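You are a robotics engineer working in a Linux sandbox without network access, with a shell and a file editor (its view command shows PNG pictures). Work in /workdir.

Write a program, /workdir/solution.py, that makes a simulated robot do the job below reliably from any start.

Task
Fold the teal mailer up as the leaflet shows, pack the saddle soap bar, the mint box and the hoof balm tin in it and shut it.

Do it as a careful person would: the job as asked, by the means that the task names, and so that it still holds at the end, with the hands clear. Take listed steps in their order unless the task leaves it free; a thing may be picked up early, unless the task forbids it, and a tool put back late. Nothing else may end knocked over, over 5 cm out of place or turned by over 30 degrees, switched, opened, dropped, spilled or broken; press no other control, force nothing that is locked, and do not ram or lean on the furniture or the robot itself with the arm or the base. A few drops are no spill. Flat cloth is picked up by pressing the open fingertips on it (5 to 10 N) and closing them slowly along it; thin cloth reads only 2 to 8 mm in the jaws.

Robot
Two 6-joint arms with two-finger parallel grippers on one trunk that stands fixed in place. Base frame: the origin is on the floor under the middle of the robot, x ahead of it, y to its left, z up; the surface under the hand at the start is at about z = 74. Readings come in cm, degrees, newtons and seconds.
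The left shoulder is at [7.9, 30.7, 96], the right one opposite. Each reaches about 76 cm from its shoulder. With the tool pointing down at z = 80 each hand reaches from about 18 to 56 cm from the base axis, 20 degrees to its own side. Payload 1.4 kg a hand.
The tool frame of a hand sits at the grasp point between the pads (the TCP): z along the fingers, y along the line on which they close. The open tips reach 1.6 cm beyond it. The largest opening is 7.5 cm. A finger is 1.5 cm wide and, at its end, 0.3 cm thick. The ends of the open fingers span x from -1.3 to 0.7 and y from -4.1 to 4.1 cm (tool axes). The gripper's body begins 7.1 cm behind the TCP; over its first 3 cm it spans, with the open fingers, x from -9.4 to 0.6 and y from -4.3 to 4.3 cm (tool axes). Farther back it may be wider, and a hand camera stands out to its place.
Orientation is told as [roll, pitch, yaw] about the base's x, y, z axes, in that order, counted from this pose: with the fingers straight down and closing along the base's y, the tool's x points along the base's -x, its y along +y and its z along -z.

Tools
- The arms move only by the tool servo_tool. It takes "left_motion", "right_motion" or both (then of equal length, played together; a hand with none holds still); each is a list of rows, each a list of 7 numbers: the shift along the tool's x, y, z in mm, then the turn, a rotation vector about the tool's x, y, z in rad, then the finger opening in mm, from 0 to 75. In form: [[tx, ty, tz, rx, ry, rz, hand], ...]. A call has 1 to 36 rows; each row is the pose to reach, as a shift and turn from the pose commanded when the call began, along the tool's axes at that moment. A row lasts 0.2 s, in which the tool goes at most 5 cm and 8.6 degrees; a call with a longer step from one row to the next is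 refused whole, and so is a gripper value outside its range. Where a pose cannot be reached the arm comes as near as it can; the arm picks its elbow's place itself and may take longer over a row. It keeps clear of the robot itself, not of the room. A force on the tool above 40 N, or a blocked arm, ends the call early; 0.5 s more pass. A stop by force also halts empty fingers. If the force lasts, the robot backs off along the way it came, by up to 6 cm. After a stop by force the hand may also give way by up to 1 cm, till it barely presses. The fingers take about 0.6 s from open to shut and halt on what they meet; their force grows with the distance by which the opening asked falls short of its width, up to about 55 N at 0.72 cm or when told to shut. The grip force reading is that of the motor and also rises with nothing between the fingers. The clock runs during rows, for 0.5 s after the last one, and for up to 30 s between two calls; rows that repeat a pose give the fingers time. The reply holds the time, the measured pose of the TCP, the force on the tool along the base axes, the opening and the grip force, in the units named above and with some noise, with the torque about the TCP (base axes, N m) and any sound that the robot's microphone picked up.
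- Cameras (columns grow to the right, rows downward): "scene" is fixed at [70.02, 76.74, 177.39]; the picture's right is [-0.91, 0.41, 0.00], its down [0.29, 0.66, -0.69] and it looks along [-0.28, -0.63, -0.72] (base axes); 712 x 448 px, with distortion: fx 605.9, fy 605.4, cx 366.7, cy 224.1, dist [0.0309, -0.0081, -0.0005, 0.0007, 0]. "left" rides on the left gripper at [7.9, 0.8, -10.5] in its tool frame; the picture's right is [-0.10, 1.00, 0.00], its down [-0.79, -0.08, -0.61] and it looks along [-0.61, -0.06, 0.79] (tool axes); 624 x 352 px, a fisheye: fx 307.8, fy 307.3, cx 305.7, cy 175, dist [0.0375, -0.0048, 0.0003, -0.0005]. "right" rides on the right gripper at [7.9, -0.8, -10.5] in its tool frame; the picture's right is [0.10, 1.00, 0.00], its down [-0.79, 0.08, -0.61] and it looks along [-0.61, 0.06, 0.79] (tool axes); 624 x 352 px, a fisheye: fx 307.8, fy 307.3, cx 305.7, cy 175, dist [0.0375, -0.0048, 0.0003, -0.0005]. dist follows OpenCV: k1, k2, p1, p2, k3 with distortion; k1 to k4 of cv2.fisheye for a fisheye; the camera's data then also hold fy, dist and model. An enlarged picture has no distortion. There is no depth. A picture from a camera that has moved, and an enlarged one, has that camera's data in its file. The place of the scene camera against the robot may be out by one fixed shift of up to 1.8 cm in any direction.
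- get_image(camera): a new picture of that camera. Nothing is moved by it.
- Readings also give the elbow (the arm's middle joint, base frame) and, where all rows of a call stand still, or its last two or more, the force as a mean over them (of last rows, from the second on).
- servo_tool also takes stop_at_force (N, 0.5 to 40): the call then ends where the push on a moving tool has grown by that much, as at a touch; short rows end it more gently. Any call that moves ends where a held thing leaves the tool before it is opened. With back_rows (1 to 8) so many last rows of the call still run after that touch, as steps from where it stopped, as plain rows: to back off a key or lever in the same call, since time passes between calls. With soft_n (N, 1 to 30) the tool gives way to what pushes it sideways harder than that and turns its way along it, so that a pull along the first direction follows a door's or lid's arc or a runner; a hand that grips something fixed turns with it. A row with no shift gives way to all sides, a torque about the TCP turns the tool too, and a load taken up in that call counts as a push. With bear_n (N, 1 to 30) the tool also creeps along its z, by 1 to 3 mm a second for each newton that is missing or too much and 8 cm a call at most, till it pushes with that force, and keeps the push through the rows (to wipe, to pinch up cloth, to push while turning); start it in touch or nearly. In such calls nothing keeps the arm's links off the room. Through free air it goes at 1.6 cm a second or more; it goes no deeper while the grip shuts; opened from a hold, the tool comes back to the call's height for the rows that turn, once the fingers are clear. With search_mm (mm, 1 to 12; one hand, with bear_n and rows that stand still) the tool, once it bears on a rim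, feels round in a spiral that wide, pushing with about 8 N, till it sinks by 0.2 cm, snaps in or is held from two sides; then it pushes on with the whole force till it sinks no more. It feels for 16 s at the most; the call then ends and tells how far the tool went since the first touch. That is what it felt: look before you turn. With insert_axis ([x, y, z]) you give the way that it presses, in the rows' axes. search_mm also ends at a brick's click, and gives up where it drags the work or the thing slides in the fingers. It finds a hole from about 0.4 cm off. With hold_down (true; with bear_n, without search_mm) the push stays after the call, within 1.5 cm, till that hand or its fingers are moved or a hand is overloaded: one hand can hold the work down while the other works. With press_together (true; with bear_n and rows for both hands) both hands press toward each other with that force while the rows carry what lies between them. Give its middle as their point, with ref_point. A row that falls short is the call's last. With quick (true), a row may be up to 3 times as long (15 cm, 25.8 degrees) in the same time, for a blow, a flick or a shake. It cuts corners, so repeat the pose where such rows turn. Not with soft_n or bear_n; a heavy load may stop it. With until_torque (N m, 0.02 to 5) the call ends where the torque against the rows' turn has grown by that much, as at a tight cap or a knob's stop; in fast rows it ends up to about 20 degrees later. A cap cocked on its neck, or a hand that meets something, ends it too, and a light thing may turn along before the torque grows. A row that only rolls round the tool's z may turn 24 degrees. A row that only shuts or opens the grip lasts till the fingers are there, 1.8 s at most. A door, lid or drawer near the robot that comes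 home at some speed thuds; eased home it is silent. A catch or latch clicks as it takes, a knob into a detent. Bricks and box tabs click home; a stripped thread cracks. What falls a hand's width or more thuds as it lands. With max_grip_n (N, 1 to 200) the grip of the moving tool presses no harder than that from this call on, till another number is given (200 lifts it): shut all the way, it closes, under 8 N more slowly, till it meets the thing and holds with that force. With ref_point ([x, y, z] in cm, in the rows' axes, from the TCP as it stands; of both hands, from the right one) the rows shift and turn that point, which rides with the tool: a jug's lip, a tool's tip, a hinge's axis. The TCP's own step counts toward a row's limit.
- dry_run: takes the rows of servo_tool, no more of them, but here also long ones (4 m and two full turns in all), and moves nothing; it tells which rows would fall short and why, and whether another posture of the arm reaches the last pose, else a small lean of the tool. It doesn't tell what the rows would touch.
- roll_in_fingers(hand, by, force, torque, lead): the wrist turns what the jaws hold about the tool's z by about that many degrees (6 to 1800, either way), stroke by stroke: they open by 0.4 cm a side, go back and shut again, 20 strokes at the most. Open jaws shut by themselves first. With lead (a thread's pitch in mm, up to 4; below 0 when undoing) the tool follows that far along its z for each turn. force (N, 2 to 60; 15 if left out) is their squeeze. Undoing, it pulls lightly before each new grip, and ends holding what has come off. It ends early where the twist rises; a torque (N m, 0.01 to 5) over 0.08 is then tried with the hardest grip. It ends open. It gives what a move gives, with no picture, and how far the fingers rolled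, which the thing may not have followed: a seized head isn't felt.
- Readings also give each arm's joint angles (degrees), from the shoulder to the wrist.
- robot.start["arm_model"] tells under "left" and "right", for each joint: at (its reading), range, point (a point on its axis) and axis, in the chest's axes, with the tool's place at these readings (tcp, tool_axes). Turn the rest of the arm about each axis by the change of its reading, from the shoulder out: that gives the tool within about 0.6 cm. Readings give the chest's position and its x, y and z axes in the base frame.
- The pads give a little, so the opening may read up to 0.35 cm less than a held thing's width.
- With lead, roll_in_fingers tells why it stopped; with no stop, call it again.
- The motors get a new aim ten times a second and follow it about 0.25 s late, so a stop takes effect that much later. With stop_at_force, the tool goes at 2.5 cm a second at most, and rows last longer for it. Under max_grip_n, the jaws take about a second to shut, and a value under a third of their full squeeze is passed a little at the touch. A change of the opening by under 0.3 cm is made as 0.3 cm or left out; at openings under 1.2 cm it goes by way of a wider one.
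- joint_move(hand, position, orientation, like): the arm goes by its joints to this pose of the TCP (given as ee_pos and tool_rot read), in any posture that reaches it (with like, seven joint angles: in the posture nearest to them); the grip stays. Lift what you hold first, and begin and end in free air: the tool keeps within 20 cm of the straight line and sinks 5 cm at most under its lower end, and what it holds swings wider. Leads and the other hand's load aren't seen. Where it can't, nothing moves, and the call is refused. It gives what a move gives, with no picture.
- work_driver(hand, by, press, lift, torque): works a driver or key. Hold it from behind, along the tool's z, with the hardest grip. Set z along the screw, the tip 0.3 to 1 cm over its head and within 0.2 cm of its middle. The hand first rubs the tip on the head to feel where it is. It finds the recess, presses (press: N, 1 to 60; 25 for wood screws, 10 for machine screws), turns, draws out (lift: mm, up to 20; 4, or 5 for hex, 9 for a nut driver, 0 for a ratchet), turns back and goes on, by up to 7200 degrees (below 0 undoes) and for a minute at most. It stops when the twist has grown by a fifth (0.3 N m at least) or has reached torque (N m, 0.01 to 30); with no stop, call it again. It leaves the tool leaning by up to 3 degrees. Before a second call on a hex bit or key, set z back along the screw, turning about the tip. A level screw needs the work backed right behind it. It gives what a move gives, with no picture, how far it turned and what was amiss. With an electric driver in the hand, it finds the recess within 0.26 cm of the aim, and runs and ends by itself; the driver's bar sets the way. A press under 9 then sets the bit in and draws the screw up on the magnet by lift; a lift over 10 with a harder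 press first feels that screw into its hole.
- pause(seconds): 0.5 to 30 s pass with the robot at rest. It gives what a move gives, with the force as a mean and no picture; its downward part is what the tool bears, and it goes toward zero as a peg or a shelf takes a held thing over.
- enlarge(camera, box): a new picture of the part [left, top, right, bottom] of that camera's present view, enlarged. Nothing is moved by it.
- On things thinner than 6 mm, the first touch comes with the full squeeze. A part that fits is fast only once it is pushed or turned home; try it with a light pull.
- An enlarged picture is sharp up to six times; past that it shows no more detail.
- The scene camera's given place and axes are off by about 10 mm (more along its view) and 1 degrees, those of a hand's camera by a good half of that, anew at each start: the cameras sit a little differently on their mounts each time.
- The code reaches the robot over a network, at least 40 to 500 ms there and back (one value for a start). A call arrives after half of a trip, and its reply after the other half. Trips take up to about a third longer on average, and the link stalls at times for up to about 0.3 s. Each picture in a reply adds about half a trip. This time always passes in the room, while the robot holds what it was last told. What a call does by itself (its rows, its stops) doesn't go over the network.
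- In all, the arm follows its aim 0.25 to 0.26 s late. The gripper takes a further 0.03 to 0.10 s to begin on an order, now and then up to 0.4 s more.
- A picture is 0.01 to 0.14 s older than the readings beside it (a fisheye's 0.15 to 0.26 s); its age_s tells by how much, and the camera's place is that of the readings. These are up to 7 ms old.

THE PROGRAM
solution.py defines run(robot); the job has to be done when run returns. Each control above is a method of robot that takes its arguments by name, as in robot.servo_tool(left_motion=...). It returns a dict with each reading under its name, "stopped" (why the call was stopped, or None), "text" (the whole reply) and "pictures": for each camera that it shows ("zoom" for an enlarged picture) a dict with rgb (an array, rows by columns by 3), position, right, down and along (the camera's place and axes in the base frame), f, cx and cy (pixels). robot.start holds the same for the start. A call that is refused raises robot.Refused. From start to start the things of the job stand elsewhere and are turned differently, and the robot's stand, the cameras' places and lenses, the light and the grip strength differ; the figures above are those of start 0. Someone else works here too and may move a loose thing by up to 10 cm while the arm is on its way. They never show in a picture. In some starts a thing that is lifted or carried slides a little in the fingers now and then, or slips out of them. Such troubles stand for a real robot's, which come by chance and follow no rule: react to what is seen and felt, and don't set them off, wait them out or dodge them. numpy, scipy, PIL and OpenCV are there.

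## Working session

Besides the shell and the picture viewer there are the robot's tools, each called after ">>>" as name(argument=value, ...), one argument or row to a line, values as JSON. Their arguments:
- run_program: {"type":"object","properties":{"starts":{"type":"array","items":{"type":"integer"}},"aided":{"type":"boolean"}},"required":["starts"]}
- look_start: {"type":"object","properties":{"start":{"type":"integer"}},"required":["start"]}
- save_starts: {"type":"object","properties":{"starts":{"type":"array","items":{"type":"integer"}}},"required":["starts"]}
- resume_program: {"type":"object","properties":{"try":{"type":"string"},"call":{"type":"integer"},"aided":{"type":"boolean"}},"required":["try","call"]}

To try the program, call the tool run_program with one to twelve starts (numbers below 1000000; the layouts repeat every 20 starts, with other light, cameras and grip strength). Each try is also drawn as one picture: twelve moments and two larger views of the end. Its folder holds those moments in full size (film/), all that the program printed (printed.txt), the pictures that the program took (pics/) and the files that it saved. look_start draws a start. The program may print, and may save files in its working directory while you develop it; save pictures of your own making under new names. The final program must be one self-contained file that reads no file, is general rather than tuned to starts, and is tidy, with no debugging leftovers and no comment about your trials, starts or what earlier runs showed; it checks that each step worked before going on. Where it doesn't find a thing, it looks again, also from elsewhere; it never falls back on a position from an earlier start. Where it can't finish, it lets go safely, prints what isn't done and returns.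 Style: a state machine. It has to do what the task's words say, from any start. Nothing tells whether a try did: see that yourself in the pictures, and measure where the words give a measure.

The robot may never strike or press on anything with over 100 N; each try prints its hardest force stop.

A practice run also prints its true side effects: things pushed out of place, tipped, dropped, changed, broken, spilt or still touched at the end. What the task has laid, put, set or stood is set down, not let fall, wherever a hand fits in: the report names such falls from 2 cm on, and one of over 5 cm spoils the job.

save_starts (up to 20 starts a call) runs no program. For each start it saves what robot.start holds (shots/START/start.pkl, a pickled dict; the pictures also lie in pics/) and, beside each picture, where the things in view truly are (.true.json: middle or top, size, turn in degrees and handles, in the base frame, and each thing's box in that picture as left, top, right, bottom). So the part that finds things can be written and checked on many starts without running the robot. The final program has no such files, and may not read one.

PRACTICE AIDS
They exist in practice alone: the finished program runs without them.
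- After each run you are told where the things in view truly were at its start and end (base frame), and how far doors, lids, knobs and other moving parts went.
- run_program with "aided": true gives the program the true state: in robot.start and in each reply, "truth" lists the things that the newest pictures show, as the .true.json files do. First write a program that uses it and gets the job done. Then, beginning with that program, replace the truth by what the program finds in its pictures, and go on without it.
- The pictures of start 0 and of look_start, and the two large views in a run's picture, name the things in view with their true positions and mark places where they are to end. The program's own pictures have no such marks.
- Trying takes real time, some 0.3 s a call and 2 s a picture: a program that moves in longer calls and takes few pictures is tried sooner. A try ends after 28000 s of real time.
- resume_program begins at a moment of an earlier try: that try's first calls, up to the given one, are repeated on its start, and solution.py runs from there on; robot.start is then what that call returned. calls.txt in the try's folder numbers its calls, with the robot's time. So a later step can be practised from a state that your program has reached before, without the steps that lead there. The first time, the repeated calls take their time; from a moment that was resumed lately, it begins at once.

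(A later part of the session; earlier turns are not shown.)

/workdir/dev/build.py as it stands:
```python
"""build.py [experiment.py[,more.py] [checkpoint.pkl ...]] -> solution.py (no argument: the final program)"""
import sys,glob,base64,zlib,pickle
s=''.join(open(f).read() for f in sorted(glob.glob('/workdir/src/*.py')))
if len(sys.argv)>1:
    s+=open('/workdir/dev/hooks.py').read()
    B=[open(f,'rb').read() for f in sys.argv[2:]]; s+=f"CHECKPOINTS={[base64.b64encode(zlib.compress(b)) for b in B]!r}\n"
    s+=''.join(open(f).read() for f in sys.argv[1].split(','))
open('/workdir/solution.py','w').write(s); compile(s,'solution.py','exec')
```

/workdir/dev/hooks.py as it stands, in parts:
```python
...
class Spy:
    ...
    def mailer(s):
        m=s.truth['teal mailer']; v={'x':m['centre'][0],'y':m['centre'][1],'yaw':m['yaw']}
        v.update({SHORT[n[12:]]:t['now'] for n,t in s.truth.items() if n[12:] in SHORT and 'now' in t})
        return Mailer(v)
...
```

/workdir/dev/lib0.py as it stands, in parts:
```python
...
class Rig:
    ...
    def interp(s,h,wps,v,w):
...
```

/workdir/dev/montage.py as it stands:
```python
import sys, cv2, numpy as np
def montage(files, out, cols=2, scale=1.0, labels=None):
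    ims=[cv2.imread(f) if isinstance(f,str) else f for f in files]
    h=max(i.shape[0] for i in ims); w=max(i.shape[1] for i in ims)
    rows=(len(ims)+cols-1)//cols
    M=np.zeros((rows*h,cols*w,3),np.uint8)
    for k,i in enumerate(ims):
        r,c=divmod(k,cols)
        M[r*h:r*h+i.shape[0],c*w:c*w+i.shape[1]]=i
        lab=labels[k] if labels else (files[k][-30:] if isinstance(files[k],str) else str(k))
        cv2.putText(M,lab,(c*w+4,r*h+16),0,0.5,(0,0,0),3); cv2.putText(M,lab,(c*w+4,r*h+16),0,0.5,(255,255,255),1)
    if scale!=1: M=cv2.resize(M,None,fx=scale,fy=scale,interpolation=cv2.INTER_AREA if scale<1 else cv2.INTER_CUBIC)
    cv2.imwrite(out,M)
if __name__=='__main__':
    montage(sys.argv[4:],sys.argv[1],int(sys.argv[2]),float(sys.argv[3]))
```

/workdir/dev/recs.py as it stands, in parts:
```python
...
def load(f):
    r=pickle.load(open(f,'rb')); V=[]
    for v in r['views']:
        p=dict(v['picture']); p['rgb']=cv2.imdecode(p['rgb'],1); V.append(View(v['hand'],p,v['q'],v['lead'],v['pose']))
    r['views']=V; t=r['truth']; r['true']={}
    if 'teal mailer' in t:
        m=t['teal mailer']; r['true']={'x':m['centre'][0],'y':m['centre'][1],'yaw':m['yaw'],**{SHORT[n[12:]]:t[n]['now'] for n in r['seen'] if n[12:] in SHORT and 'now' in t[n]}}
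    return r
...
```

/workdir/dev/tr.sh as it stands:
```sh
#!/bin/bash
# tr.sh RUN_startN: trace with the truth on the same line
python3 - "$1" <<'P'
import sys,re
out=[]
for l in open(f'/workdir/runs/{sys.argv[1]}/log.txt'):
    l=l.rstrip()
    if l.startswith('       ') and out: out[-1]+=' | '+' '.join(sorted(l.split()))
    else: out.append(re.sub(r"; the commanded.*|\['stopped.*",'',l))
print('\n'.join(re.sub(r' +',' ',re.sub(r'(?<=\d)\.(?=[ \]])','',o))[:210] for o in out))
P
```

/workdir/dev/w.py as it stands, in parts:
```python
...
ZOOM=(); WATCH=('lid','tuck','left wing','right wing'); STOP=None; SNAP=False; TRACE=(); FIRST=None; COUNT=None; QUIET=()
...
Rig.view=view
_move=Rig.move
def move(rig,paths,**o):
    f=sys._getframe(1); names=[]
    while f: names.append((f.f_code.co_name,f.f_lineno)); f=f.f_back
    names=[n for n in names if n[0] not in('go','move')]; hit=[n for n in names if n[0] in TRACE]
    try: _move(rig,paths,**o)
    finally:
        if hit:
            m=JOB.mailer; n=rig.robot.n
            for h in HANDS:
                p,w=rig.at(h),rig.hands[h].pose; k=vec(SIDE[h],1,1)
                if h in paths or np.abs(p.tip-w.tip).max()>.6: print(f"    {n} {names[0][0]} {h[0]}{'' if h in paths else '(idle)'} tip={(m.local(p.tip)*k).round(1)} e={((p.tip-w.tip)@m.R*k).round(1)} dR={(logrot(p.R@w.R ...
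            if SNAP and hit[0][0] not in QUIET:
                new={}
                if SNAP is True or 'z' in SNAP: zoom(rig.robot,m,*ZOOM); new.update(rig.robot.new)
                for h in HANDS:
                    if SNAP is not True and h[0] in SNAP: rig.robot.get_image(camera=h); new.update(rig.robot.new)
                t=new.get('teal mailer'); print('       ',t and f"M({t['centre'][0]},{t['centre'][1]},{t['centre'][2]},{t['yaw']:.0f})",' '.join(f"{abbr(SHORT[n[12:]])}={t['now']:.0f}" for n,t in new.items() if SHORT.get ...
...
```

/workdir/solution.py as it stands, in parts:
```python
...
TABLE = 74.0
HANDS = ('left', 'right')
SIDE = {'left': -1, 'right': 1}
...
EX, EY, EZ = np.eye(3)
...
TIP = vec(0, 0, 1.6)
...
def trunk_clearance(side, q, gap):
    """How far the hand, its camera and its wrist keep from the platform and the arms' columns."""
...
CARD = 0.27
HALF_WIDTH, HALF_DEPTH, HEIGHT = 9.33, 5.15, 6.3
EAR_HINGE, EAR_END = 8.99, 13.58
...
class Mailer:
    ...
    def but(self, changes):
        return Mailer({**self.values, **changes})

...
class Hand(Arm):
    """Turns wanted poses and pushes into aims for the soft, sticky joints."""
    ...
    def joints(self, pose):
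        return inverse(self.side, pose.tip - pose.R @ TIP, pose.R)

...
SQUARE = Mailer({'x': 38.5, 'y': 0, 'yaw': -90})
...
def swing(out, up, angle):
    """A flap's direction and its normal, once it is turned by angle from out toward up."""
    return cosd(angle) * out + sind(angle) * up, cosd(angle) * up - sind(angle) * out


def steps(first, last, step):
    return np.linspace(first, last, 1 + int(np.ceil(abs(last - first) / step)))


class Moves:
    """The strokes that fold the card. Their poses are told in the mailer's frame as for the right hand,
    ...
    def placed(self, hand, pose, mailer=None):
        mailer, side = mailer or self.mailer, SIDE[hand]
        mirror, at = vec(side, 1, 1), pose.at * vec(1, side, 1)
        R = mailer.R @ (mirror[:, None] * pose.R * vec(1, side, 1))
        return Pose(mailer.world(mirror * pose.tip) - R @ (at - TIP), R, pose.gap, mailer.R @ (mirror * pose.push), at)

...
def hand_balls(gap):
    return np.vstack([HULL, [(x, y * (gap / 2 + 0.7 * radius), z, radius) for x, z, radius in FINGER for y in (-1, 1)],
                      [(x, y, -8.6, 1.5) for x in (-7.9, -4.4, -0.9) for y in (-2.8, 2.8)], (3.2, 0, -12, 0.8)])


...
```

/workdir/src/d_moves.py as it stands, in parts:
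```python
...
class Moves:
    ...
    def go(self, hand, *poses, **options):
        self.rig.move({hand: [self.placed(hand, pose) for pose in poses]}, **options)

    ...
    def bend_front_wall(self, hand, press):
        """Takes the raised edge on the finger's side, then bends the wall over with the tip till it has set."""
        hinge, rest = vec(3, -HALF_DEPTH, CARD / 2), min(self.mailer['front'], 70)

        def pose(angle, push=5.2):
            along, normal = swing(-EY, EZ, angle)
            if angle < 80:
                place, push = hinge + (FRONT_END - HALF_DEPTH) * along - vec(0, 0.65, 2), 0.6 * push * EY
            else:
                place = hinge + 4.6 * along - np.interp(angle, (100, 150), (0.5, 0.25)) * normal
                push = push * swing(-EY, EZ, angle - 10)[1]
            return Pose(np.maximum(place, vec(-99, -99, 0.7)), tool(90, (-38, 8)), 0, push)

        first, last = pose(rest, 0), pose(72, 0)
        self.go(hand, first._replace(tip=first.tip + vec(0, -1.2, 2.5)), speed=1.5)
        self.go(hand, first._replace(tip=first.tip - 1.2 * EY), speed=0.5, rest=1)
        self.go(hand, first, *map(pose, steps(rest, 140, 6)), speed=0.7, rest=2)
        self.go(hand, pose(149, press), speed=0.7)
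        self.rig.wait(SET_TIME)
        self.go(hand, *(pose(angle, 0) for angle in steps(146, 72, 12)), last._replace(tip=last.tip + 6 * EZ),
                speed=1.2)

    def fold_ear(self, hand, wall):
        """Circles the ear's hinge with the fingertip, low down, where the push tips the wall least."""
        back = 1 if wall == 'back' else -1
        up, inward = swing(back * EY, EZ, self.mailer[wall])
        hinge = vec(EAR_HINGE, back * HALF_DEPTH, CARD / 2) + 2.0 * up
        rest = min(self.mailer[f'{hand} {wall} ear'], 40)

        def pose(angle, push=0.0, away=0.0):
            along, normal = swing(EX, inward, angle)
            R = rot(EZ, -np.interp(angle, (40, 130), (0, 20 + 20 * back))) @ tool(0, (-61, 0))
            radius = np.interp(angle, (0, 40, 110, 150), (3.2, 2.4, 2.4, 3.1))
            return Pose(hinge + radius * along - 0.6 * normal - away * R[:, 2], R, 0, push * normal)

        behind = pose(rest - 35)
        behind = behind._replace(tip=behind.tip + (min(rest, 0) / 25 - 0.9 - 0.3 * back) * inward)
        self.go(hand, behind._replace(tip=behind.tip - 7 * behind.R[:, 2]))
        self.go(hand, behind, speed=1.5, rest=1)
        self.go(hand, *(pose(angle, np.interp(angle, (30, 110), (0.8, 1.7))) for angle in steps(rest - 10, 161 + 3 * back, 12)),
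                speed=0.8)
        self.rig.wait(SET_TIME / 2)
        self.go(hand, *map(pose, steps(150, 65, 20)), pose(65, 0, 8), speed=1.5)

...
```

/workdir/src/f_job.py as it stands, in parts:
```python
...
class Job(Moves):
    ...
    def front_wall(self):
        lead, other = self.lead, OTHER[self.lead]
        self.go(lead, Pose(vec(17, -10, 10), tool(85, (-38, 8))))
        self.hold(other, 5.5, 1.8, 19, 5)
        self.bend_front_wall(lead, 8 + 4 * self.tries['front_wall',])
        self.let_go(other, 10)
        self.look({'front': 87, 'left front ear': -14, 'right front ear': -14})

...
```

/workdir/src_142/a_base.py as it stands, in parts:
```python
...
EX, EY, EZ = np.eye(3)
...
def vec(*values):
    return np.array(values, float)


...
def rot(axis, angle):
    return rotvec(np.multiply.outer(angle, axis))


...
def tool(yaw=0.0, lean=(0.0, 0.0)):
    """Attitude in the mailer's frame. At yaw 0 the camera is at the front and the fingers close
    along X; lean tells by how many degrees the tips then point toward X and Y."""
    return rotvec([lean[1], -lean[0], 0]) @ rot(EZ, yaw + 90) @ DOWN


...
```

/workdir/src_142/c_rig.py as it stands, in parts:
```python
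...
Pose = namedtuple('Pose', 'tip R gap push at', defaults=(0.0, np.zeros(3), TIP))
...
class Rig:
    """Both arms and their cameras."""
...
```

```bash
cd /workdir && python3 - <<'E'
p='src/d_moves.py'; s=open(p).read()
s=s.replace('''        behind = behind._replace(tip=behind.tip + (min(rest, 0) / 25 - 0.9 - 0.3 * back) * inward)
''','''        clear = 1.4 * EX - 0.7 * inward if wall == 'front' else -1.2 * inward      # the finger widens toward the back
        behind = behind._replace(tip=behind.tip + min(rest, 0) / 25 * inward + clear)
''')
s=s.replace("return Pose(np.maximum(place, vec(-99, -99, 0.7)), tool(90, (-38, 8)), 0, push)","return Pose(np.maximum(place, vec(-99, -99, 0.85)), tool(90, (-38, 8)), 0, push)")
s=s.replace("self.go(hand, first._replace(tip=first.tip - 1.2 * EY), speed=0.5, rest=1)","self.go(hand, first._replace(tip=first.tip - 1.2 * EY), speed=0.3, rest=1)")
open(p,'w').write(s)
p='src/f_job.py'; s=open(p).read()
s=s.replace("self.bend_front_wall(lead, 8 + 4 * self.tries['front_wall',])","self.bend_front_wall(lead, 16 if self.mailer['front'] > 60 else 12)")
open(p,'w').write(s)
E
cat > dev/o.py <<'E'
TRACE=('fold_ear','roll_side','lock_side','palm_side'); QUIET=('clasp','pinch','tilt','raise_side'); SNAP='zr'; ZOOM=((4,-2,3),12); WATCH=('back','front','right outer','right top','right inner','right back ear','right front ear','left outer','left top','left inner','left back ear','left front ear')
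STOP=('pack',)
E
ls runs/143_start123/ck_3*; python3 dev/build.py dev/w.py,dev/o.py runs/143_start123/ck_313.pkl
```

```text
runs/143_start123/ck_313.pkl
runs/143_start123/ck_328.pkl
```

>>> resume_program(
  try="143_start123",
  call=313,
  aided=true,
)

```text
start 123: the program ran to its end; ended at 1030 s after 92 calls; force stops 1, the hardest at 40 N; side effects: none; picture: runs/146_start123/film.png
truly, at the start (base frame, cm): teal mailer middle [25.2, 0.0, 74.1], turned -106.0 degrees; saddle soap bar middle [54.7, 31.5, 74.9], turned -75.0 degrees; teal mailer inside top [25.6, -0.1, 74.3], turned -106.0 degrees; mint box middle [48.2, 19.9, 74.8], turned 176.0 degrees; hoof balm tin middle [27.1, -41.9, 74.9], turned -137.0 degrees; teal mailer right back ear middle [29.9, -13.1, 74.1], turned to 0.0 degrees (shut 90.0, open 0.0); teal mailer right lid wing middle [38.0, -14.7, 74.1], turned to 0.0 degrees (shut 90.0, open 0.0); teal mailer right outer wall middle [21.7, -12.0, 74.1], turned to -0.0 degrees (shut 90.0, open 0.0); teal mailer right wall top middle [20.7, -15.4, 74.1], turned to -0.0 degrees (shut 90.0, open 0.0); teal mailer back wall middle [33.2, -2.4, 74.1], turned to -0.0 degrees (shut 90.0, open 0.0); teal mailer right inner wall middle [19.8, -18.6, 74.1], turned to -0.0 degrees (shut 90.0, open 0.0); teal mailer lid middle [41.0, -4.6, 74.1], turned to -0.0 degrees (shut 90.0, open 0.0); teal mailer right front ear middle [14.2, -8.6, 74.1], turned to -0.0 degrees (shut 90.0, open 0.0); teal mailer tuck flap middle [48.4, -6.8, 74.1], turned to -0.0 degrees (shut 90.0, open 0.0); teal mailer front wall middle [17.2, 2.3, 74.1], turned to 0.0 degrees (shut 90.0, open 0.0); teal mailer left back ear middle [36.1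, 8.5, 74.1], turned to 0.0 degrees (shut 90.0, open 0.0)
truly, at the end (base frame, cm): teal mailer middle [35.9, -4.5, 74.1], turned -86.0 degrees; saddle soap bar middle [54.7, 31.5, 74.9], turned -75.0 degrees; teal mailer inside top [36.3, -4.5, 74.3], turned -86.0 degrees; mint box middle [50.9, 20.0, 74.8], turned 167.0 degrees; hoof balm tin middle [27.1, -41.9, 74.9], turned -137.0 degrees; teal mailer left lid wing middle [44.2, 6.6, 83.8], turned to 1.0 degrees (shut 90.0, open 0.0); teal mailer right front ear middle [29.8, -15.4, 77.2], turned to -49.0 degrees (shut 90.0, open 0.0); teal mailer left front ear middle [32.4, 3.9, 77.2], turned to 98.4 degrees (shut 90.0, open 0.0); teal mailer right lid wing middle [45.5, -14.3, 83.9], turned to 6.1 degrees (shut 90.0, open 0.0); teal mailer left back ear middle [38.3, 4.5, 77.2], turned to 94.2 degrees (shut 90.0, open 0.0); teal mailer left wall top middle [34.8, 11.4, 74.2], turned to 0.3 degrees (shut 90.0, open 0.0); teal mailer left outer wall middle [35.0, 8.0, 74.2], turned to 0.1 degrees (shut 90.0, open 0.0); teal mailer right back ear middle [39.5, -13.1, 77.2], turned to 93.5 degrees (shut 90.0, open 0.0); teal mailer left inner wall middle [34.5, 14.8, 74.2], turned to 0.2 degrees (shut 90.0, open 0.0); teal mailer right wall top middle [37.0, -20.4, 74.2], turned to 0.1 degrees (shut 90.0, open 0.0); teal mailer right outer wall middle [36.8, -17.0, 74.2], turned to 0.1 degrees (shut 90.0, open 0.0)
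truly, parts that move: teal mailer right back ear turns from 90 (shut) to 0 (open) degrees: 0 at the start, -73.7 to 158.1 on the way, 93.5 at the end; teal mailer right lid wing turns from 90 (shut) to 0 (open) degrees: 0 at the start, 0 to 22.4 on the way, 6.1 at the end; teal mailer right outer wall turns from 90 (shut) to 0 (open) degrees: -0 at the start, -0.1 to 3.4 on the way, 0.1 at the end; teal mailer right wall top turns from 90 (shut) to 0 (open) degrees: -0 at the start, -0 to 0.2 on the way, 0.1 at the end; teal mailer back wall turns from 90 (shut) to 0 (open) degrees: -0 at the start, -0.1 to 159.7 on the way, 88.4 at the end; teal mailer right inner wall turns from 90 (shut) to 0 (open) degrees: -0 at the start, -0 to -0 on the way, -0 at the end; teal mailer lid turns from 90 (shut) to 0 (open) degrees: -0 at the start, -86.7 to 2.8 on the way, -46.5 at the end; teal mailer right front ear turns from 90 (shut) to 0 (open) degrees: -0 at the start, -93.8 to -0 on the way, -49 at the end
```

```bash
cd /workdir; dev/tr.sh 146_start123 | cut -c1-200 | head -40; ls runs/146_start123/pics | grep -E "zoom.png|right.png" | tail -60 | head -30 | tr '\n' ' '
```

```text
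313 t850 ears right
ears right
 319 fold_ear l(idle) tip=[ 4.4 -5.8 1 ] e=[ 0.4 -0.4 -0.8] dR=[-0 1 0] g=0.22
 319 fold_ear r tip=[16.2 -8.5 5.4] e=[-0.1 2.5 -0.1] dR=[-1 -1 0] g=0.00 | M(36.5,-4.6,74.2,-89) back=90 front=89 lbe=94 lfe=98 lo=0 lt=0 rbe=94 rfe=-49 ri=-0 ro=0 rt=0
 322 fold_ear l(idle) tip=[ 4.4 -5.8 1 ] e=[ 0.4 -0.4 -0.8] dR=[0 1 0] g=0.22
 322 fold_ear r tip=[10.2 -8.1 1.9] e=[ 0.1 2.9 -0.2] dR=[-0 -1 -0] g=0.00 | M(36.5,-4.6,74.2,-89) back=90 front=89 lbe=94 lfe=98 lo=0 lt=0 rbe=94 rfe=-77 ri=-0 ro=0 rt=0
 325 fold_ear l(idle) tip=[ 4.3 -5.8 1.1] e=[ 0.3 -0.3 -0.7] dR=[0 1 0] g=0.22
 325 fold_ear r tip=[ 6.3 -4.4 2.1] e=[-0 -1 -0] dR=[-2 -0 0] g=0.00 | M(36.5,-4.6,74.2,-89) back=90 front=89 lbe=94 lfe=98 lo=0 lt=0 rbe=94 rfe=-49 ri=-0 ro=0 rt=0
 329 fold_ear l(idle) tip=[ 4.4 -5.8 1 ] e=[ 0.4 -0.3 -0.8] dR=[0 1 1] g=0.22
 329 fold_ear r tip=[17.6 -2.9 5.8] e=[ 0 0.3 -0.2] dR=[ 1 -0 -0] g=0.00 | M(36.5,-4.6,74.2,-89) back=90 front=89 lbe=94 lfe=98 lo=0 lt=0 rbe=94 rfe=-49 ri=-0 ro=0 rt=0
 saw a0.78 M(35.5,-4.5,-89) front=88 back=91 lid=-48 lfe=101 lbe=97 lt=-3 li=6 rfe=-49 rbe=96 rw=5 rt=10 ri=-8 | [ 0.11 0 -0.4 ] li+6 rt+9
336 t890 ears right
ears right
 342 fold_ear l(idle) tip=[ 4.5 -5.9 1 ] e=[ 0.5 -0.5 -0.8] dR=[-1 1 1] g=0.22
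 342 fold_ear r tip=[16.3 -8.5 5.4] e=[-0 2.5 -0.1] dR=[-1 -1 0] g=0.00 | M(36.3,-4.5,74.2,-88) back=89 front=90 lbe=94 lfe=98 lo=0 lt=0 rbe=94 rfe=-49 ri=-0 ro=0 rt=0
 345 fold_ear l(idle) tip=[ 4.4 -5.9 1 ] e=[ 0.4 -0.5 -0.8] dR=[-0 1 1] g=0.22
 345 fold_ear r tip=[10.4 -8.2 1.9] e=[ 0.2 2.8 -0.2] dR=[-0 -1 -0] g=0.00 | M(36.3,-4.5,74.2,-88) back=89 front=90 lbe=94 lfe=98 lo=0 lt=0 rbe=94 rfe=-75 ri=-0 ro=0 rt=0
 348 fold_ear l(idle) tip=[ 4.3 -5.9 1 ] e=[ 0.3 -0.5 -0.8] dR=[-0 1 1] g=0.22
 348 fold_ear r tip=[ 6.3 -4.4 2.1] e=[-0 -1 -0.1] dR=[-2 -0 0] g=0.00 | M(36.3,-4.5,74.2,-88) back=89 front=90 lbe=94 lfe=98 lo=0 lt=0 rbe=94 rfe=-49 ri=-0 ro=0 rt=0
 352 fold_ear l(idle) tip=[ 4.4 -5.9 1 ] e=[ 0.4 -0.4 -0.8] dR=[-0 1 1] g=0.22
 352 fold_ear r tip=[17.5 -2.9 5.8] e=[ 0 0.3 -0.3] dR=[ 1 -0 -0] g=0.00 | M(36.3,-4.5,74.2,-88) back=89 front=89 lbe=94 lfe=98 lo=0 lt=0 rbe=94 rfe=-49 ri=-0 ro=0 rt=0
 saw a0.76 M(35.3,-4.4,-88) front=89 back=90 lid=-48 lfe=101 lbe=97 lt=-3 li=6 rfe=-48 rbe=95 rw=5 rt=9 ri=-8 | [ 0.06 -0.01 -0.4 ] li+6 rt+9
359 t936 ears right
ears right
 365 fold_ear l(idle) tip=[ 4.4 -5.8 1 ] e=[ 0.4 -0.4 -0.8] dR=[-0 1 1] g=0.22
 365 fold_ear r tip=[16.7 -8.6 5.4] e=[ 0.4 2.4 -0.1] dR=[-2 -1 -0] g=0.00 | M(35.9,-4.5,74.2,-87) back=89 front=89 lbe=94 lfe=98 lo=0 lt=0 rbe=94 rfe=-49 ri=-0 ro=0 rt=0
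 368 fold_ear l(idle) tip=[ 4.3 -5.8 1 ] e=[ 0.3 -0.3 -0.8] dR=[-0 1 1] g=0.22
 368 fold_ear r tip=[10.4 -8.3 2 ] e=[ 0.2 2.7 -0.2] dR=[-1 -1 0] g=0.00 | M(36.0,-4.5,74.2,-87) back=89 front=89 lbe=94 lfe=98 lo=0 lt=0 rbe=94 rfe=-76 ri=-0 ro=0 rt=0
 371 fold_ear l(idle) tip=[ 4.4 -5.7 1 ] e=[ 0.4 -0.3 -0.8] dR=[-0 1 1] g=0.22
 371 fold_ear r tip=[ 6.3 -4.4 2.2] e=[-0 -1 0.1] dR=[-2 0 0] g=0.00 | M(35.9,-4.5,74.2,-87) back=89 front=89 lbe=94 lfe=98 lo=0 lt=0 rbe=94 rfe=-49 ri=-0 ro=0 rt=0
 375 fold_ear l(idle) tip=[ 4.4 -5.7 1 ] e=[ 0.4 -0.3 -0.8] dR=[-0 1 1] g=0.22
 375 fold_ear r tip=[17.6 -2.8 5.8] e=[ 0.1 0.5 -0.2] dR=[ 1 -1 -0] g=0.00 | M(35.9,-4.5,74.2,-87) back=89 front=89 lbe=94 lfe=98 lo=0 lt=0 rbe=94 rfe=-49 ri=-0 ro=0 rt=0
 saw a0.77 M(34.9,-4.3,-87) front=88 back=90 lid=-48 lfe=100 lbe=97 lt=-3 li=5 rfe=-49 rbe=95 rw=5 rt=10 ri=-8 | [ 0.14 0.03 -0.31] li+5 rt+10
382 t983 ears right
ears right
 388 fold_ear l(idle) tip=[ 4.2 -5.7 1.1] e=[ 0.2 -0.3 -0.7] dR=[-1 1 1] g=0.22
 388 fold_ear r tip=[16.7 -8.7 5.4] e=[ 0.4 2.4 -0.1] dR=[-2 -1 -0] g=0.00 | M(35.9,-4.5,74.2,-86) back=88 front=90 lbe=94 lfe=98 lo=0 lt=0 rbe=94 rfe=-49 ri=-0 ro=0 rt=0
 391 fold_ear l(idle) tip=[ 4.2 -5.7 1.1] e=[ 0.2 -0.3 -0.7] dR=[-1 1 1] g=0.22
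 391 fold_ear r tip=[10.4 -8.3 1.9] e=[ 0.2 2.7 -0.2] dR=[-1 -1 -0] g=0.00 | M(35.9,-4.5,74.2,-86) back=88 front=90 lbe=94 lfe=98 lo=0 lt=0 rbe=94 rfe=-76 ri=-0 ro=0 rt=0
 394 fold_ear l(idle) tip=[ 4.2 -5.7 1.1] e=[ 0.2 -0.3 -0.7] dR=[-1 1 1] g=0.22
363_right.png 371_zoom.png 372_right.png 374_zoom.png 375_right.png 377_zoom.png 378_right.png 381_zoom.png 382_right.png 387_right.png 395_zoom.png 396_right.png 398_zoom.png 399_right.png 401_zoom.png 402_right.png 405_zoom.png 406_right.png 411_right.png 419_zoom.png 420_right.png 422_zoom.png 423_right.png 425_zoom.png 426_right.png 429_zoom.png 430_right.png 435_right.png 442_zoom.png 443_right.png 
```

```bash
cd /workdir && sed -n 78,140p src/a_base.py; sed -n 44,52p src/e_items.py; grep -h "places" runs/1[234][0-9]_start*/log.txt | awk '{print $3}' | sort | uniq -c | sort -k2 | tr '\n' ' '
```

```text
UPPER_ARM, FOREARM, WRIST_LINK, HAND_LINK = 26.4, vec(24.5, 0, 6), 7.4, vec(4.4, 0, 16.63)
LINK_MASSES = vec(1.3, 1.0, 0.45, 0.4, 0.6)
FLANGE = np.array([[0, 0, 1.0], [0, 1, 0], [-1, 0, 0]])
TIP = vec(0, 0, 1.6)
HULL = np.array([(x, y, z, 0.3) for x in (-9.4, 0.6) for y in (-4.3, 4.3) for z in (-7.1, -10.1)]
                + [(7.9, 0, -10.5, 2.9), (-4.4, 0, -13, 3.1), (-4.4, 0, -16.6, 3.5)])      # balls: x, y, z, radius

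Chain = namedtuple('Chain', 'tcp R origins axes')


def arm_base(side):
    return vec(6, -30 * side, 96)


def forward(side, q):
    """The tool's pose and each joint's origin and axis for angles q (..., 6)."""
    q1, q2, q3, q4, q5, q6 = np.moveaxis(np.asarray(q, float), -1, 0)
    R1 = rot(EZ, side * q1)
    R3 = R1 @ rot(EY, q2 + q3 - 90)
    R4 = R3 @ rot(EY, q4)
    R5 = R4 @ rot(EZ, -side * (q5 - 90))
    R = R5 @ rot(EX, side * q6) @ FLANGE
    shoulder = arm_base(side) + 2 * R1[..., 0]
    elbow = shoulder + UPPER_ARM * (R1 @ rot(EY, q2))[..., 2]
    knuckle = elbow + R3 @ FOREARM
    wrist = knuckle + WRIST_LINK * R4[..., 0]
    origins = [shoulder - 2 * R1[..., 0], shoulder, elbow, knuckle, wrist, wrist]
    axes = [side * R1[..., 2], R1[..., 1], R1[..., 1], R1[..., 1], -side * R4[..., 2], side * R5[..., 0]]
    return Chain(wrist + R @ HAND_LINK, R, np.stack(origins, -2), np.stack(axes, -2))


def inverse(side, tcp, R):
    """Joint angles for a pose of the tool, and their least distance from a limit (below 0: out of reach)."""
    wrist = tcp - R @ HAND_LINK - arm_base(side)
    swing = np.degrees(np.arctan2(wrist[1], wrist[0]))
    pitch, yaw, roll = Rotation.from_matrix(rot(EZ, -swing) @ R @ FLANGE.T).as_euler('YZX', degrees=True)
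    out = np.hypot(*wrist[:2]) - 2 - WRIST_LINK * cosd(pitch)
    up = wrist[2] + WRIST_LINK * sind(pitch)
    span, fore = np.hypot(out, up), np.linalg.norm(FOREARM)

    def corner(a, b, c):
        return np.degrees(np.arccos(np.clip((a * a + b * b - c * c) / (2 * a * b), -1, 1)))

    q2 = 90 - np.degrees(np.arctan2(up, out)) - corner(UPPER_ARM, span, fore)
    q3 = 180 - corner(UPPER_ARM, fore, span) + np.degrees(np.arctan2(FOREARM[2], FOREARM[0]))
    q = vec(side * swing, q2, q3, pitch - q2 - q3 + 90, 90 - side * yaw, side * roll)
    return q, min((q - JOINT_LOW).min(), (JOINT_HIGH - q).min(), 4 * (UPPER_ARM + fore - span - 0.5))


def trunk_clearance(side, q, gap):
    """How far the hand, its camera and its wrist keep from the platform and the arms' columns."""
    chain = forward(side, q)
    hull = np.vstack([HULL, [(0, y * (gap / 2 + 0.3), 1.6, 0.3) for y in (-1, 1)]])
    balls = np.vstack([chain.tcp + hull[:, :3] @ chain.R.T, chain.origins[4] - 5.8 * side * chain.axes[4]])
    platform = np.linalg.norm(np.maximum(np.abs(balls - vec(0, 0, 80)) - vec(17.3, 43, 5), 0), axis=1)
    beside = np.hypot(balls[:, 0] - 6, np.abs(balls[:, 1]) - 30) - 6.5
    column = np.hypot(np.maximum(beside, 0), np.maximum(balls[:, 2] - 98, 0))
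    return (np.minimum(platform, column) - np.r_[hull[:, 3], 3.7]).min()


def joint_torques(chain, point, force):
    """N m at each joint for a force at a point."""
    return (chain.axes * np.cross(point - chain.origins, force)).sum(-1) / 100
CARD_PANEL, CARD_POINT = card_samples()


def hand_balls(gap):
    return np.vstack([HULL, [(x, y * (gap / 2 + 0.7 * radius), z, radius) for x, z, radius in FINGER for y in (-1, 1)],
                      [(x, y, -8.6, 1.5) for x in (-7.9, -4.4, -0.9) for y in (-2.8, 2.8)], (3.2, 0, -12, 0.8)])


def line(first, last):
      8 M(36.5,-4.0,-90)       3 M(36.5,-6.0,-90)       1 M(36.5,0.0,-90)       5 M(37.5,4.0,-90)       1 M(38.5,-2.0,-90)      31 M(38.5,0.0,-90) 
```

```bash
cd /workdir && cat > dev/ear2.py <<'E'
import sys,pickle; sys.path.insert(0,'/workdir')
import numpy as np, solution as S
from solution import *
start=pickle.load(open(sorted(__import__('glob').glob('shots/*/start.pkl'))[0],'rb'))
H={h:Hand(h,start) for h in HANDS}
def mk(roll,lean0,leanY):
    def path(mailer,hand,rest):
        up,inward=swing(-EY,EZ,90); hinge=vec(EAR_HINGE,-HALF_DEPTH,CARD/2)+2*up
        def pose(angle):
            along,normal=swing(EX,inward,angle); early=np.interp(angle,(-10,60),(1,0))
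            R=tool(roll*early,(-61+(61-lean0)*early,leanY*early))
            return Pose(hinge+np.interp(angle,(0,40,110,150),(3.2,2.4,2.4,3.1))*along-.6*normal,R,0)
        b=pose(rest-35); b=b._replace(tip=b.tip+min(rest,0)/25*inward+1.4*EX-.7*inward)
        return [b._replace(tip=b.tip-7*b.R[:,2]),b]+[pose(a) for a in steps(rest-10,70,12)]
    return path
for roll,lean0,leanY in ((0,61,0),(45,50,0),(60,45,0),(60,45,-8),(75,42,0),(90,40,0),(90,40,-8)):
  print(roll,lean0,leanY)
  for rest in (-15,-30,-50):
    out=[]
    for x in (34.3,35.5,36.5,38.5,40.7):
        tc=[];jm=[];lo=[]
        for y in (-8,0,6):
          for yaw in (-95,-85):
            for hand in HANDS:
                m=SQUARE.but({'x':x,'y':y,'yaw':yaw}); mv=Moves(None,m)
                for p in mk(roll,lean0,leanY)(m,hand,rest):
                    w=mv.placed(hand,p); q,mar=H[hand].joints(w); tc.append(trunk_clearance(SIDE[hand],q,0)); jm.append(mar)
                    B=hand_balls(0); B=B[B[:,2]<-2]; lo.append(((w.tip+(B[:,:3]-TIP)@w.R.T)[:,2]-B[:,3]).min()-TABLE)
        out.append(f'{x}: t{min(tc):.1f} j{min(jm):.0f} z{min(lo):.1f}')
    print('  ',rest,' | '.join(out))
E
python3 dev/build.py && python3 dev/ear2.py
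```

```text
0 61 0
   -15 34.3: t-2.9 j16 z2.3 | 35.5: t-2.9 j19 z2.3 | 36.5: t-2.8 j22 z2.3 | 38.5: t-1.3 j23 z2.3 | 40.7: t0.9 j21 z2.3
   -30 34.3: t-2.9 j14 z2.3 | 35.5: t-2.9 j17 z2.3 | 36.5: t-2.9 j19 z2.3 | 38.5: t-2.1 j24 z2.3 | 40.7: t0.1 j24 z2.3
   -50 34.3: t-2.9 j12 z2.3 | 35.5: t-2.9 j15 z2.3 | 36.5: t-2.9 j17 z2.3 | 38.5: t-2.5 j22 z2.3 | 40.7: t-0.7 j27 z2.3
45 50 0
   -15 34.3: t-2.9 j17 z2.3 | 35.5: t-2.1 j20 z2.3 | 36.5: t-1.1 j23 z2.3 | 38.5: t0.9 j27 z2.3 | 40.7: t3.1 j27 z2.3
   -30 34.3: t-2.9 j15 z2.3 | 35.5: t-2.9 j18 z2.3 | 36.5: t-2.0 j21 z2.3 | 38.5: t0.0 j26 z2.3 | 40.7: t2.2 j27 z2.3
   -50 34.3: t-2.9 j14 z2.3 | 35.5: t-2.9 j17 z2.3 | 36.5: t-2.8 j19 z2.3 | 38.5: t-0.8 j24 z2.3 | 40.7: t1.4 j27 z2.3
60 45 0
   -15 34.3: t-1.7 j17 z2.3 | 35.5: t-0.5 j20 z2.3 | 36.5: t0.5 j23 z2.3 | 38.5: t2.5 j27 z2.3 | 40.7: t4.7 j27 z2.3
   -30 34.3: t-2.6 j15 z2.3 | 35.5: t-1.4 j18 z2.3 | 36.5: t-0.4 j21 z2.3 | 38.5: t1.6 j25 z2.3 | 40.7: t3.8 j27 z2.3
   -50 34.3: t-2.9 j13 z2.3 | 35.5: t-2.2 j16 z2.3 | 36.5: t-1.2 j18 z2.3 | 38.5: t0.8 j23 z2.3 | 40.7: t3.0 j27 z2.3
60 45 -8
   -15 34.3: t-0.1 j25 z2.3 | 35.5: t1.1 j27 z2.3 | 36.5: t2.1 j27 z2.3 | 38.5: t4.1 j27 z2.3 | 40.7: t6.3 j26 z2.3
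   -30 34.3: t-1.0 j24 z2.3 | 35.5: t0.2 j27 z2.3 | 36.5: t1.2 j27 z2.3 | 38.5: t3.2 j27 z2.3 | 40.7: t5.4 j27 z2.3
   -50 34.3: t-1.8 j22 z2.3 | 35.5: t-0.6 j25 z2.3 | 36.5: t0.4 j27 z2.3 | 38.5: t2.4 j27 z2.3 | 40.7: t4.6 j27 z2.3
75 42 0
   -15 34.3: t0.2 j16 z2.3 | 35.5: t1.4 j19 z2.3 | 36.5: t2.4 j21 z2.3 | 38.5: t4.4 j24 z2.3 | 40.7: t6.6 j25 z2.3
   -30 34.3: t-0.7 j14 z2.3 | 35.5: t0.5 j16 z2.3 | 36.5: t1.5 j19 z2.3 | 38.5: t3.5 j24 z2.3 | 40.7: t5.7 j27 z2.3
   -50 34.3: t-1.5 j12 z2.3 | 35.5: t-0.3 j14 z2.3 | 36.5: t0.7 j17 z2.3 | 38.5: t2.7 j22 z2.3 | 40.7: t4.9 j27 z2.3
90 40 0
   -15 34.3: t0.8 j9 z2.3 | 35.5: t2.0 j10 z2.3 | 36.5: t3.0 j10 z2.3 | 38.5: t5.0 j11 z2.3 | 40.7: t7.2 j12 z2.3
   -30 34.3: t0.6 j11 z2.3 | 35.5: t1.8 j12 z2.3 | 36.5: t2.8 j12 z2.3 | 38.5: t4.8 j13 z2.3 | 40.7: t7.0 j14 z2.3
   -50 34.3: t-0.2 j10 z2.3 | 35.5: t1.0 j13 z2.3 | 36.5: t2.0 j15 z2.3 | 38.5: t4.0 j16 z2.3 | 40.7: t6.2 j16 z2.3
90 40 -8
   -15 34.3: t1.0 j9 z2.3 | 35.5: t2.2 j10 z2.3 | 36.5: t3.2 j10 z2.3 | 38.5: t5.2 j10 z2.3 | 40.7: t7.4 j11 z2.3
   -30 34.3: t1.0 j11 z2.3 | 35.5: t2.2 j11 z2.3 | 36.5: t3.2 j11 z2.3 | 38.5: t5.2 j12 z2.3 | 40.7: t7.4 j12 z2.3
   -50 34.3: t1.0 j14 z2.3 | 35.5: t2.2 j14 z2.3 | 36.5: t3.2 j14 z2.3 | 38.5: t5.2 j14 z2.3 | 40.7: t7.4 j15 z2.3
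```

```bash
cd /workdir && python3 - <<'E'
p='src/d_moves.py'; s=open(p).read()
s=s.replace('''        clear = 1.4 * EX - 0.7 * inward if wall == 'front' else -1.2 * inward      # the finger widens toward the back
        behind = behind._replace(tip=behind.tip + min(rest, 0) / 25 * inward + clear)
''','''        behind = behind._replace(tip=behind.tip + (min(rest, 0) / 25 - 0.9 - 0.3 * back) * inward)
''')
s=s.replace('''            R = rot(EZ, -np.interp(angle, (40, 130), (0, 20 + 20 * back))) @ tool(0, (-61, 0))
            radius =''','''            if wall == 'back':
                R = rot(EZ, -np.interp(angle, (40, 130), (0, 40))) @ tool(0, (-61, 0))
            else:       # at first the camera is turned away from the trunk
                early = np.interp(angle, (-10, 60), (1, 0))
                R = tool(80 * early, (20 * early - 61, -8 * early))
            radius =''')
open(p,'w').write(s)
p='dev/w.py'; s=open(p).read()
s=s.replace('''_move=Rig.move
''','''_move=Rig.move; _aim=Hand.aim_at; CLAMP={}
def aim_at(h,pose):
    a=_aim(h,pose); CLAMP[h.name]=max(CLAMP.get(h.name,0),.3-trunk_clearance(h.side,h.q,pose.gap)); return a
Hand.aim_at=aim_at
''')
s=s.replace('''    finally:
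        if hit:''','''    finally:
        for h,c in CLAMP.items():
            if c>.5: print(f'    clamp {rig.robot.n} {names[0][0]}:{names[0][1]} {h[0]} {c:.1f}')
        CLAMP.clear()
        if hit:''')
open(p,'w').write(s)
E
python3 dev/build.py dev/w.py,dev/o.py runs/143_start123/ck_313.pkl
```

```text
(no output)
```

>>> resume_program(
  try="143_start123",
  call=313,
  aided=true,
)

```text
start 123: the program ran to its end; ended at 1054 s after 131 calls; force stops 0; side effects: none; picture: runs/147_start123/film.png
truly, at the start (base frame, cm): teal mailer middle [25.2, 0.0, 74.1], turned -106.0 degrees; saddle soap bar middle [54.7, 31.5, 74.9], turned -75.0 degrees; teal mailer inside top [25.6, -0.1, 74.3], turned -106.0 degrees; mint box middle [48.2, 19.9, 74.8], turned 176.0 degrees; hoof balm tin middle [27.1, -41.9, 74.9], turned -137.0 degrees; teal mailer right back ear middle [29.9, -13.1, 74.1], turned to 0.0 degrees (shut 90.0, open 0.0); teal mailer right lid wing middle [38.0, -14.7, 74.1], turned to 0.0 degrees (shut 90.0, open 0.0); teal mailer right outer wall middle [21.7, -12.0, 74.1], turned to -0.0 degrees (shut 90.0, open 0.0); teal mailer right wall top middle [20.7, -15.4, 74.1], turned to -0.0 degrees (shut 90.0, open 0.0); teal mailer back wall middle [33.2, -2.4, 74.1], turned to -0.0 degrees (shut 90.0, open 0.0); teal mailer right inner wall middle [19.8, -18.6, 74.1], turned to -0.0 degrees (shut 90.0, open 0.0); teal mailer lid middle [41.0, -4.6, 74.1], turned to -0.0 degrees (shut 90.0, open 0.0); teal mailer right front ear middle [14.2, -8.6, 74.1], turned to -0.0 degrees (shut 90.0, open 0.0); teal mailer tuck flap middle [48.4, -6.8, 74.1], turned to -0.0 degrees (shut 90.0, open 0.0); teal mailer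 front wall middle [17.2, 2.3, 74.1], turned to 0.0 degrees (shut 90.0, open 0.0); teal mailer left back ear middle [36.1, 8.5, 74.1], turned to 0.0 degrees (shut 90.0, open 0.0)
truly, at the end (base frame, cm): teal mailer middle [36.4, -4.9, 74.1], turned -89.0 degrees; saddle soap bar middle [54.7, 31.5, 74.9], turned -75.0 degrees; teal mailer inside top [36.8, -4.9, 74.3], turned -89.0 degrees; mint box middle [50.9, 20.0, 74.8], turned 167.0 degrees; hoof balm tin middle [27.1, -41.9, 74.9], turned -137.0 degrees; teal mailer right wall top middle [36.6, -13.9, 80.5], turned to 81.9 degrees (shut 90.0, open 0.0); teal mailer left wall top middle [36.1, 4.1, 80.5], turned to 79.8 degrees (shut 90.0, open 0.0); teal mailer left lid wing middle [45.0, 5.8, 83.8], turned to 1.0 degrees (shut 90.0, open 0.0); teal mailer right lid wing middle [45.4, -15.2, 84.0], turned to 6.0 degrees (shut 90.0, open 0.0); teal mailer right outer wall middle [36.6, -14.2, 77.3], turned to 89.6 degrees (shut 90.0, open 0.0); teal mailer right inner wall middle [36.6, -13.5, 77.5], turned to 97.4 degrees (shut 90.0, open 0.0); teal mailer left outer wall middle [36.1, 4.4, 77.3], turned to 89.6 degrees (shut 90.0, open 0.0); teal mailer left inner wall middle [36.2, 3.7, 77.5], turned to 99.4 degrees (shut 90.0, open 0.0); teal mailer front wall middle [31.2, -5.0, 77.3], turned to 90.4 degrees (shut 90.0, open 0.0); teal mailer lid middle [45.3, -4.7, 83.8], turned to -47.3 degrees (shut 90.0, open 0.0); teal mailer back wall middle [41.6, -4.8, 77.3], turned to 89.1 degrees (shut 90.0, open 0.0)
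truly, parts that move: teal mailer right back ear turns from 90 (shut) to 0 (open) degrees: 0 at the start, 0 to 94.8 on the way, 89.5 at the end; teal mailer right lid wing turns from 90 (shut) to 0 (open) degrees: 0 at the start, 0 to 6.1 on the way, 6 at the end; teal mailer right outer wall turns from 90 (shut) to 0 (open) degrees: -0 at the start, -0 to 90.5 on the way, 89.6 at the end; teal mailer right wall top turns from 90 (shut) to 0 (open) degrees: -0 at the start, -0 to 99.2 on the way, 81.9 at the end; teal mailer back wall turns from 90 (shut) to 0 (open) degrees: -0 at the start, -0 to 90.2 on the way, 89.1 at the end; teal mailer right inner wall turns from 90 (shut) to 0 (open) degrees: -0 at the start, -0 to 98.6 on the way, 97.4 at the end; teal mailer lid turns from 90 (shut) to 0 (open) degrees: -0 at the start, -47.3 to -0 on the way, -47.3 at the end; teal mailer right front ear turns from 90 (shut) to 0 (open) degrees: -0 at the start, -49 to 172 on the way, 89.5 at the end
```

```bash
cd /workdir; dev/tr.sh 147_start123 | grep -vE "idle|raise_side|tilt" | cut -c1-190 | head -50; P=runs/147_start123/pics; python3 dev/montage.py view/m.png 2 0.8 $(ls $P/*_zoom.png | awk -F/ '{n=substr($4,1,3)+0; if(n>365) print}' | head -4)
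```

```text
313 t850 ears right
ears right
 319 fold_ear r tip=[ 13.3 -10.3 7.4] e=[-0 -0.3 0 ] dR=[-1 -0 -0] g=0.00 | M(36.6,-4.6,74.2,-89) back=90 front=89 lbe=94 lfe=100 lo=0 lt=0 rbe=94 rfe=-49 ri=-0 ro=0 rt=0
 322 fold_ear r tip=[ 8.9 -11.3 1.9] e=[ 0.1 -0.4 -0.3] dR=[-1 -0 -0] g=0.00 | M(36.6,-4.6,74.2,-89) back=90 front=89 lbe=94 lfe=100 lo=0 lt=0 rbe=94 rfe=-49 ri=-0 ro=0 rt=0
 325 fold_ear r tip=[ 6.3 -4 1.9] e=[-0 -0.6 -0.2] dR=[-1 -0 0] g=0.00 | M(36.7,-4.6,74.2,-89) back=90 front=89 lbe=94 lfe=100 lo=0 lt=0 rbe=94 rfe=172 ri=-0 ro=0 rt=0
 329 fold_ear r tip=[17.6 -2.8 5.8] e=[ 0 0.4 -0.2] dR=[ 1 -1 -0] g=0.00 | M(36.7,-4.6,74.2,-89) back=90 front=89 lbe=94 lfe=100 lo=0 lt=0 rbe=94 rfe=100 ri=-0 ro=0 rt=0
 saw a0.75 M(35.7,-4.4,-89) front=88 back=91 lid=-48 lfe=102 lbe=98 lt=-3 li=6 rfe=105 rbe=96 rw=6 rt=9 ri=-6 | [ 0.08 0.04 -0.21] li+6 rt+9
336 t894 side right
side right
 366 roll_side r tip=[22.2 -0.3 5.1] e=[-0 -0.3 -0.2] dR=[-1 -0 -0] g=4.43 | M(36.2,-4.7,74.2,-88) back=89 front=90 lbe=94 lfe=100 lo=1 lt=0 rbe=94 rfe=100 ri=1 ro=47 rt=6
 369 roll_side r tip=[ 9.7 -0.9 7 ] e=[-0.2 -0.9 -0.3] dR=[-2 0 0] g=4.43 | M(36.2,-4.7,74.1,-88) back=89 front=90 lbe=94 lfe=100 lo=1 rbe=94 rfe=100 ri=9 ro=90 rt=17
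 372 roll_side r tip=[ 8.6 -0.2 4.5] e=[ 0.2 -0.2 0.1] dR=[-1 -1 -1] g=2.16 | M(36.2,-4.7,74.1,-88) back=89 front=90 lbe=94 lfe=100 lo=1 rbe=95 rfe=96 ri=48 ro=90 rt=99
 377 lock_side r tip=[8.2 0 3 ] e=[-0.2 0 0 ] dR=[ 0 -0 -0] g=4.10 | M(36.3,-4.5,74.1,-88) back=89 front=90 lfe=100 li=0 lt=0 rbe=93 rfe=94 ri=57 ro=90 rt=98
 ! 380 None ['heard: click']
 380 lock_side r tip=[ 9.2 -0 2.1] e=[-0.4 -0 -0 ] dR=[0 1 0] g=1.91 | M(36.4,-4.4,74.1,-88) back=89 front=90 li=0 lt=0 rbe=90 rfe=90 ri=98 ro=90 rt=82
 383 lock_side r tip=[ 8.5 -0.1 1.8] e=[-0.5 -0.1 0 ] dR=[-0 1 1] g=0.90 | M(36.5,-4.0,74.4,-88) back=89 front=90 li=0 lt=0 rbe=90 rfe=90 ri=99 ro=90 rt=82
 saw a0.74 M(35.5,-3.9,-88) front=90 back=90 lid=-48 lfe=103 lbe=97 lt=-3 li=5 rfe=90 rbe=90 rw=5 ro=90 rt=90 ri=90 | [ 0.13 0.09 -0.53] li+5 rt+8 ri-7
389 t974 side left
side left
 419 roll_side l tip=[22.6 -0.1 5.1] e=[ 0.3 -0.1 -0.2] dR=[-0 1 -0] g=4.39 | M(35.9,-3.9,74.1,-88) back=89 front=90 lbe=94 lfe=99 li=1 lo=47 lt=6 rbe=89 ri=97 ro=90 rt=82
 422 roll_side l tip=[ 9.8 -0.7 6.9] e=[-0 -0.7 -0.4] dR=[-1 0 -1] g=4.39 | M(35.9,-3.9,74.1,-88) front=90 lbe=94 lfe=99 li=8 lo=90 lt=17 rbe=89 ri=97 ro=90 rt=82
 425 roll_side l tip=[ 8.6 -0.2 4.4] e=[ 0.2 -0.2 -0 ] dR=[-0 1 -1] g=2.27 | M(35.9,-3.9,74.1,-88) front=90 lbe=95 lfe=96 li=49 lo=90 lt=99 rbe=89 ri=97 ro=90 rt=82
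 ! 428 stopped in row 6 (left hand): the held thing left the tool
 431 lock_side l tip=[7.8 0.2 3.2] e=[-0.5 0.2 0.3] dR=[ 1 -1 0] g=4.03 | M(36.1,-4.4,74.1,-88) back=89 front=90 lbe=91 lfe=91 li=54 lo=89 lt=98 ri=97 rt=82
 ! 434 stopped in row 7 (left hand): the held thing left the tool
 435 lock_side l tip=[8.4 0.4 3.1] e=[-1.2 0.4 1 ] dR=[ 2 -2 -0] g=1.87 | M(36.3,-4.9,74.1,-89) back=89 front=90 lbe=92 lfe=92 li=108 lo=90 lt=69 rt=82
 ! 438 None ['heard: click']
 438 lock_side l tip=[8.2 0.4 2.7] e=[-0.8 0.4 0.9] dR=[ 1 -1 -1] g=0.90 | M(36.3,-5.0,74.4,-89) back=89 front=90 lbe=90 lfe=90 li=100 lo=90 lt=80 ro=90 rt=82
 saw a0.77 M(35.3,-4.7,-88) front=90 back=90 lid=-48 lfe=90 lbe=90 lo=90 lt=90 li=90 rfe=90 rbe=90 rw=6 ro=90 rt=90 ri=90 | [0.01 0.03 0.12] lt+10 li-9 rt+8 ri-7
stop before ('pack', 'saddle soap bar')
```

View /workdir/view/m.png

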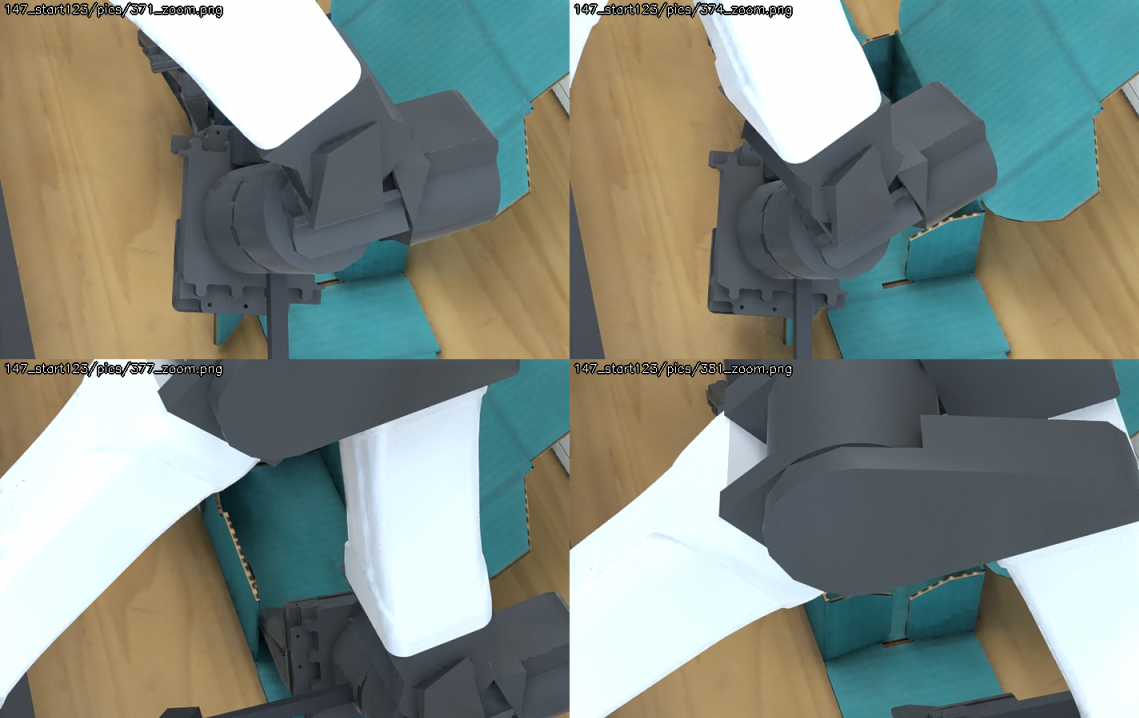

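```bash
cd /workdir && cat > dev/o.py <<'E'
TRACE=('roll_side','lock_side','bend_front_wall'); SNAP=False
E
python3 dev/build.py dev/w.py,dev/o.py; rm -rf src_148; cp -r src src_148
```

```text
(no output)
```

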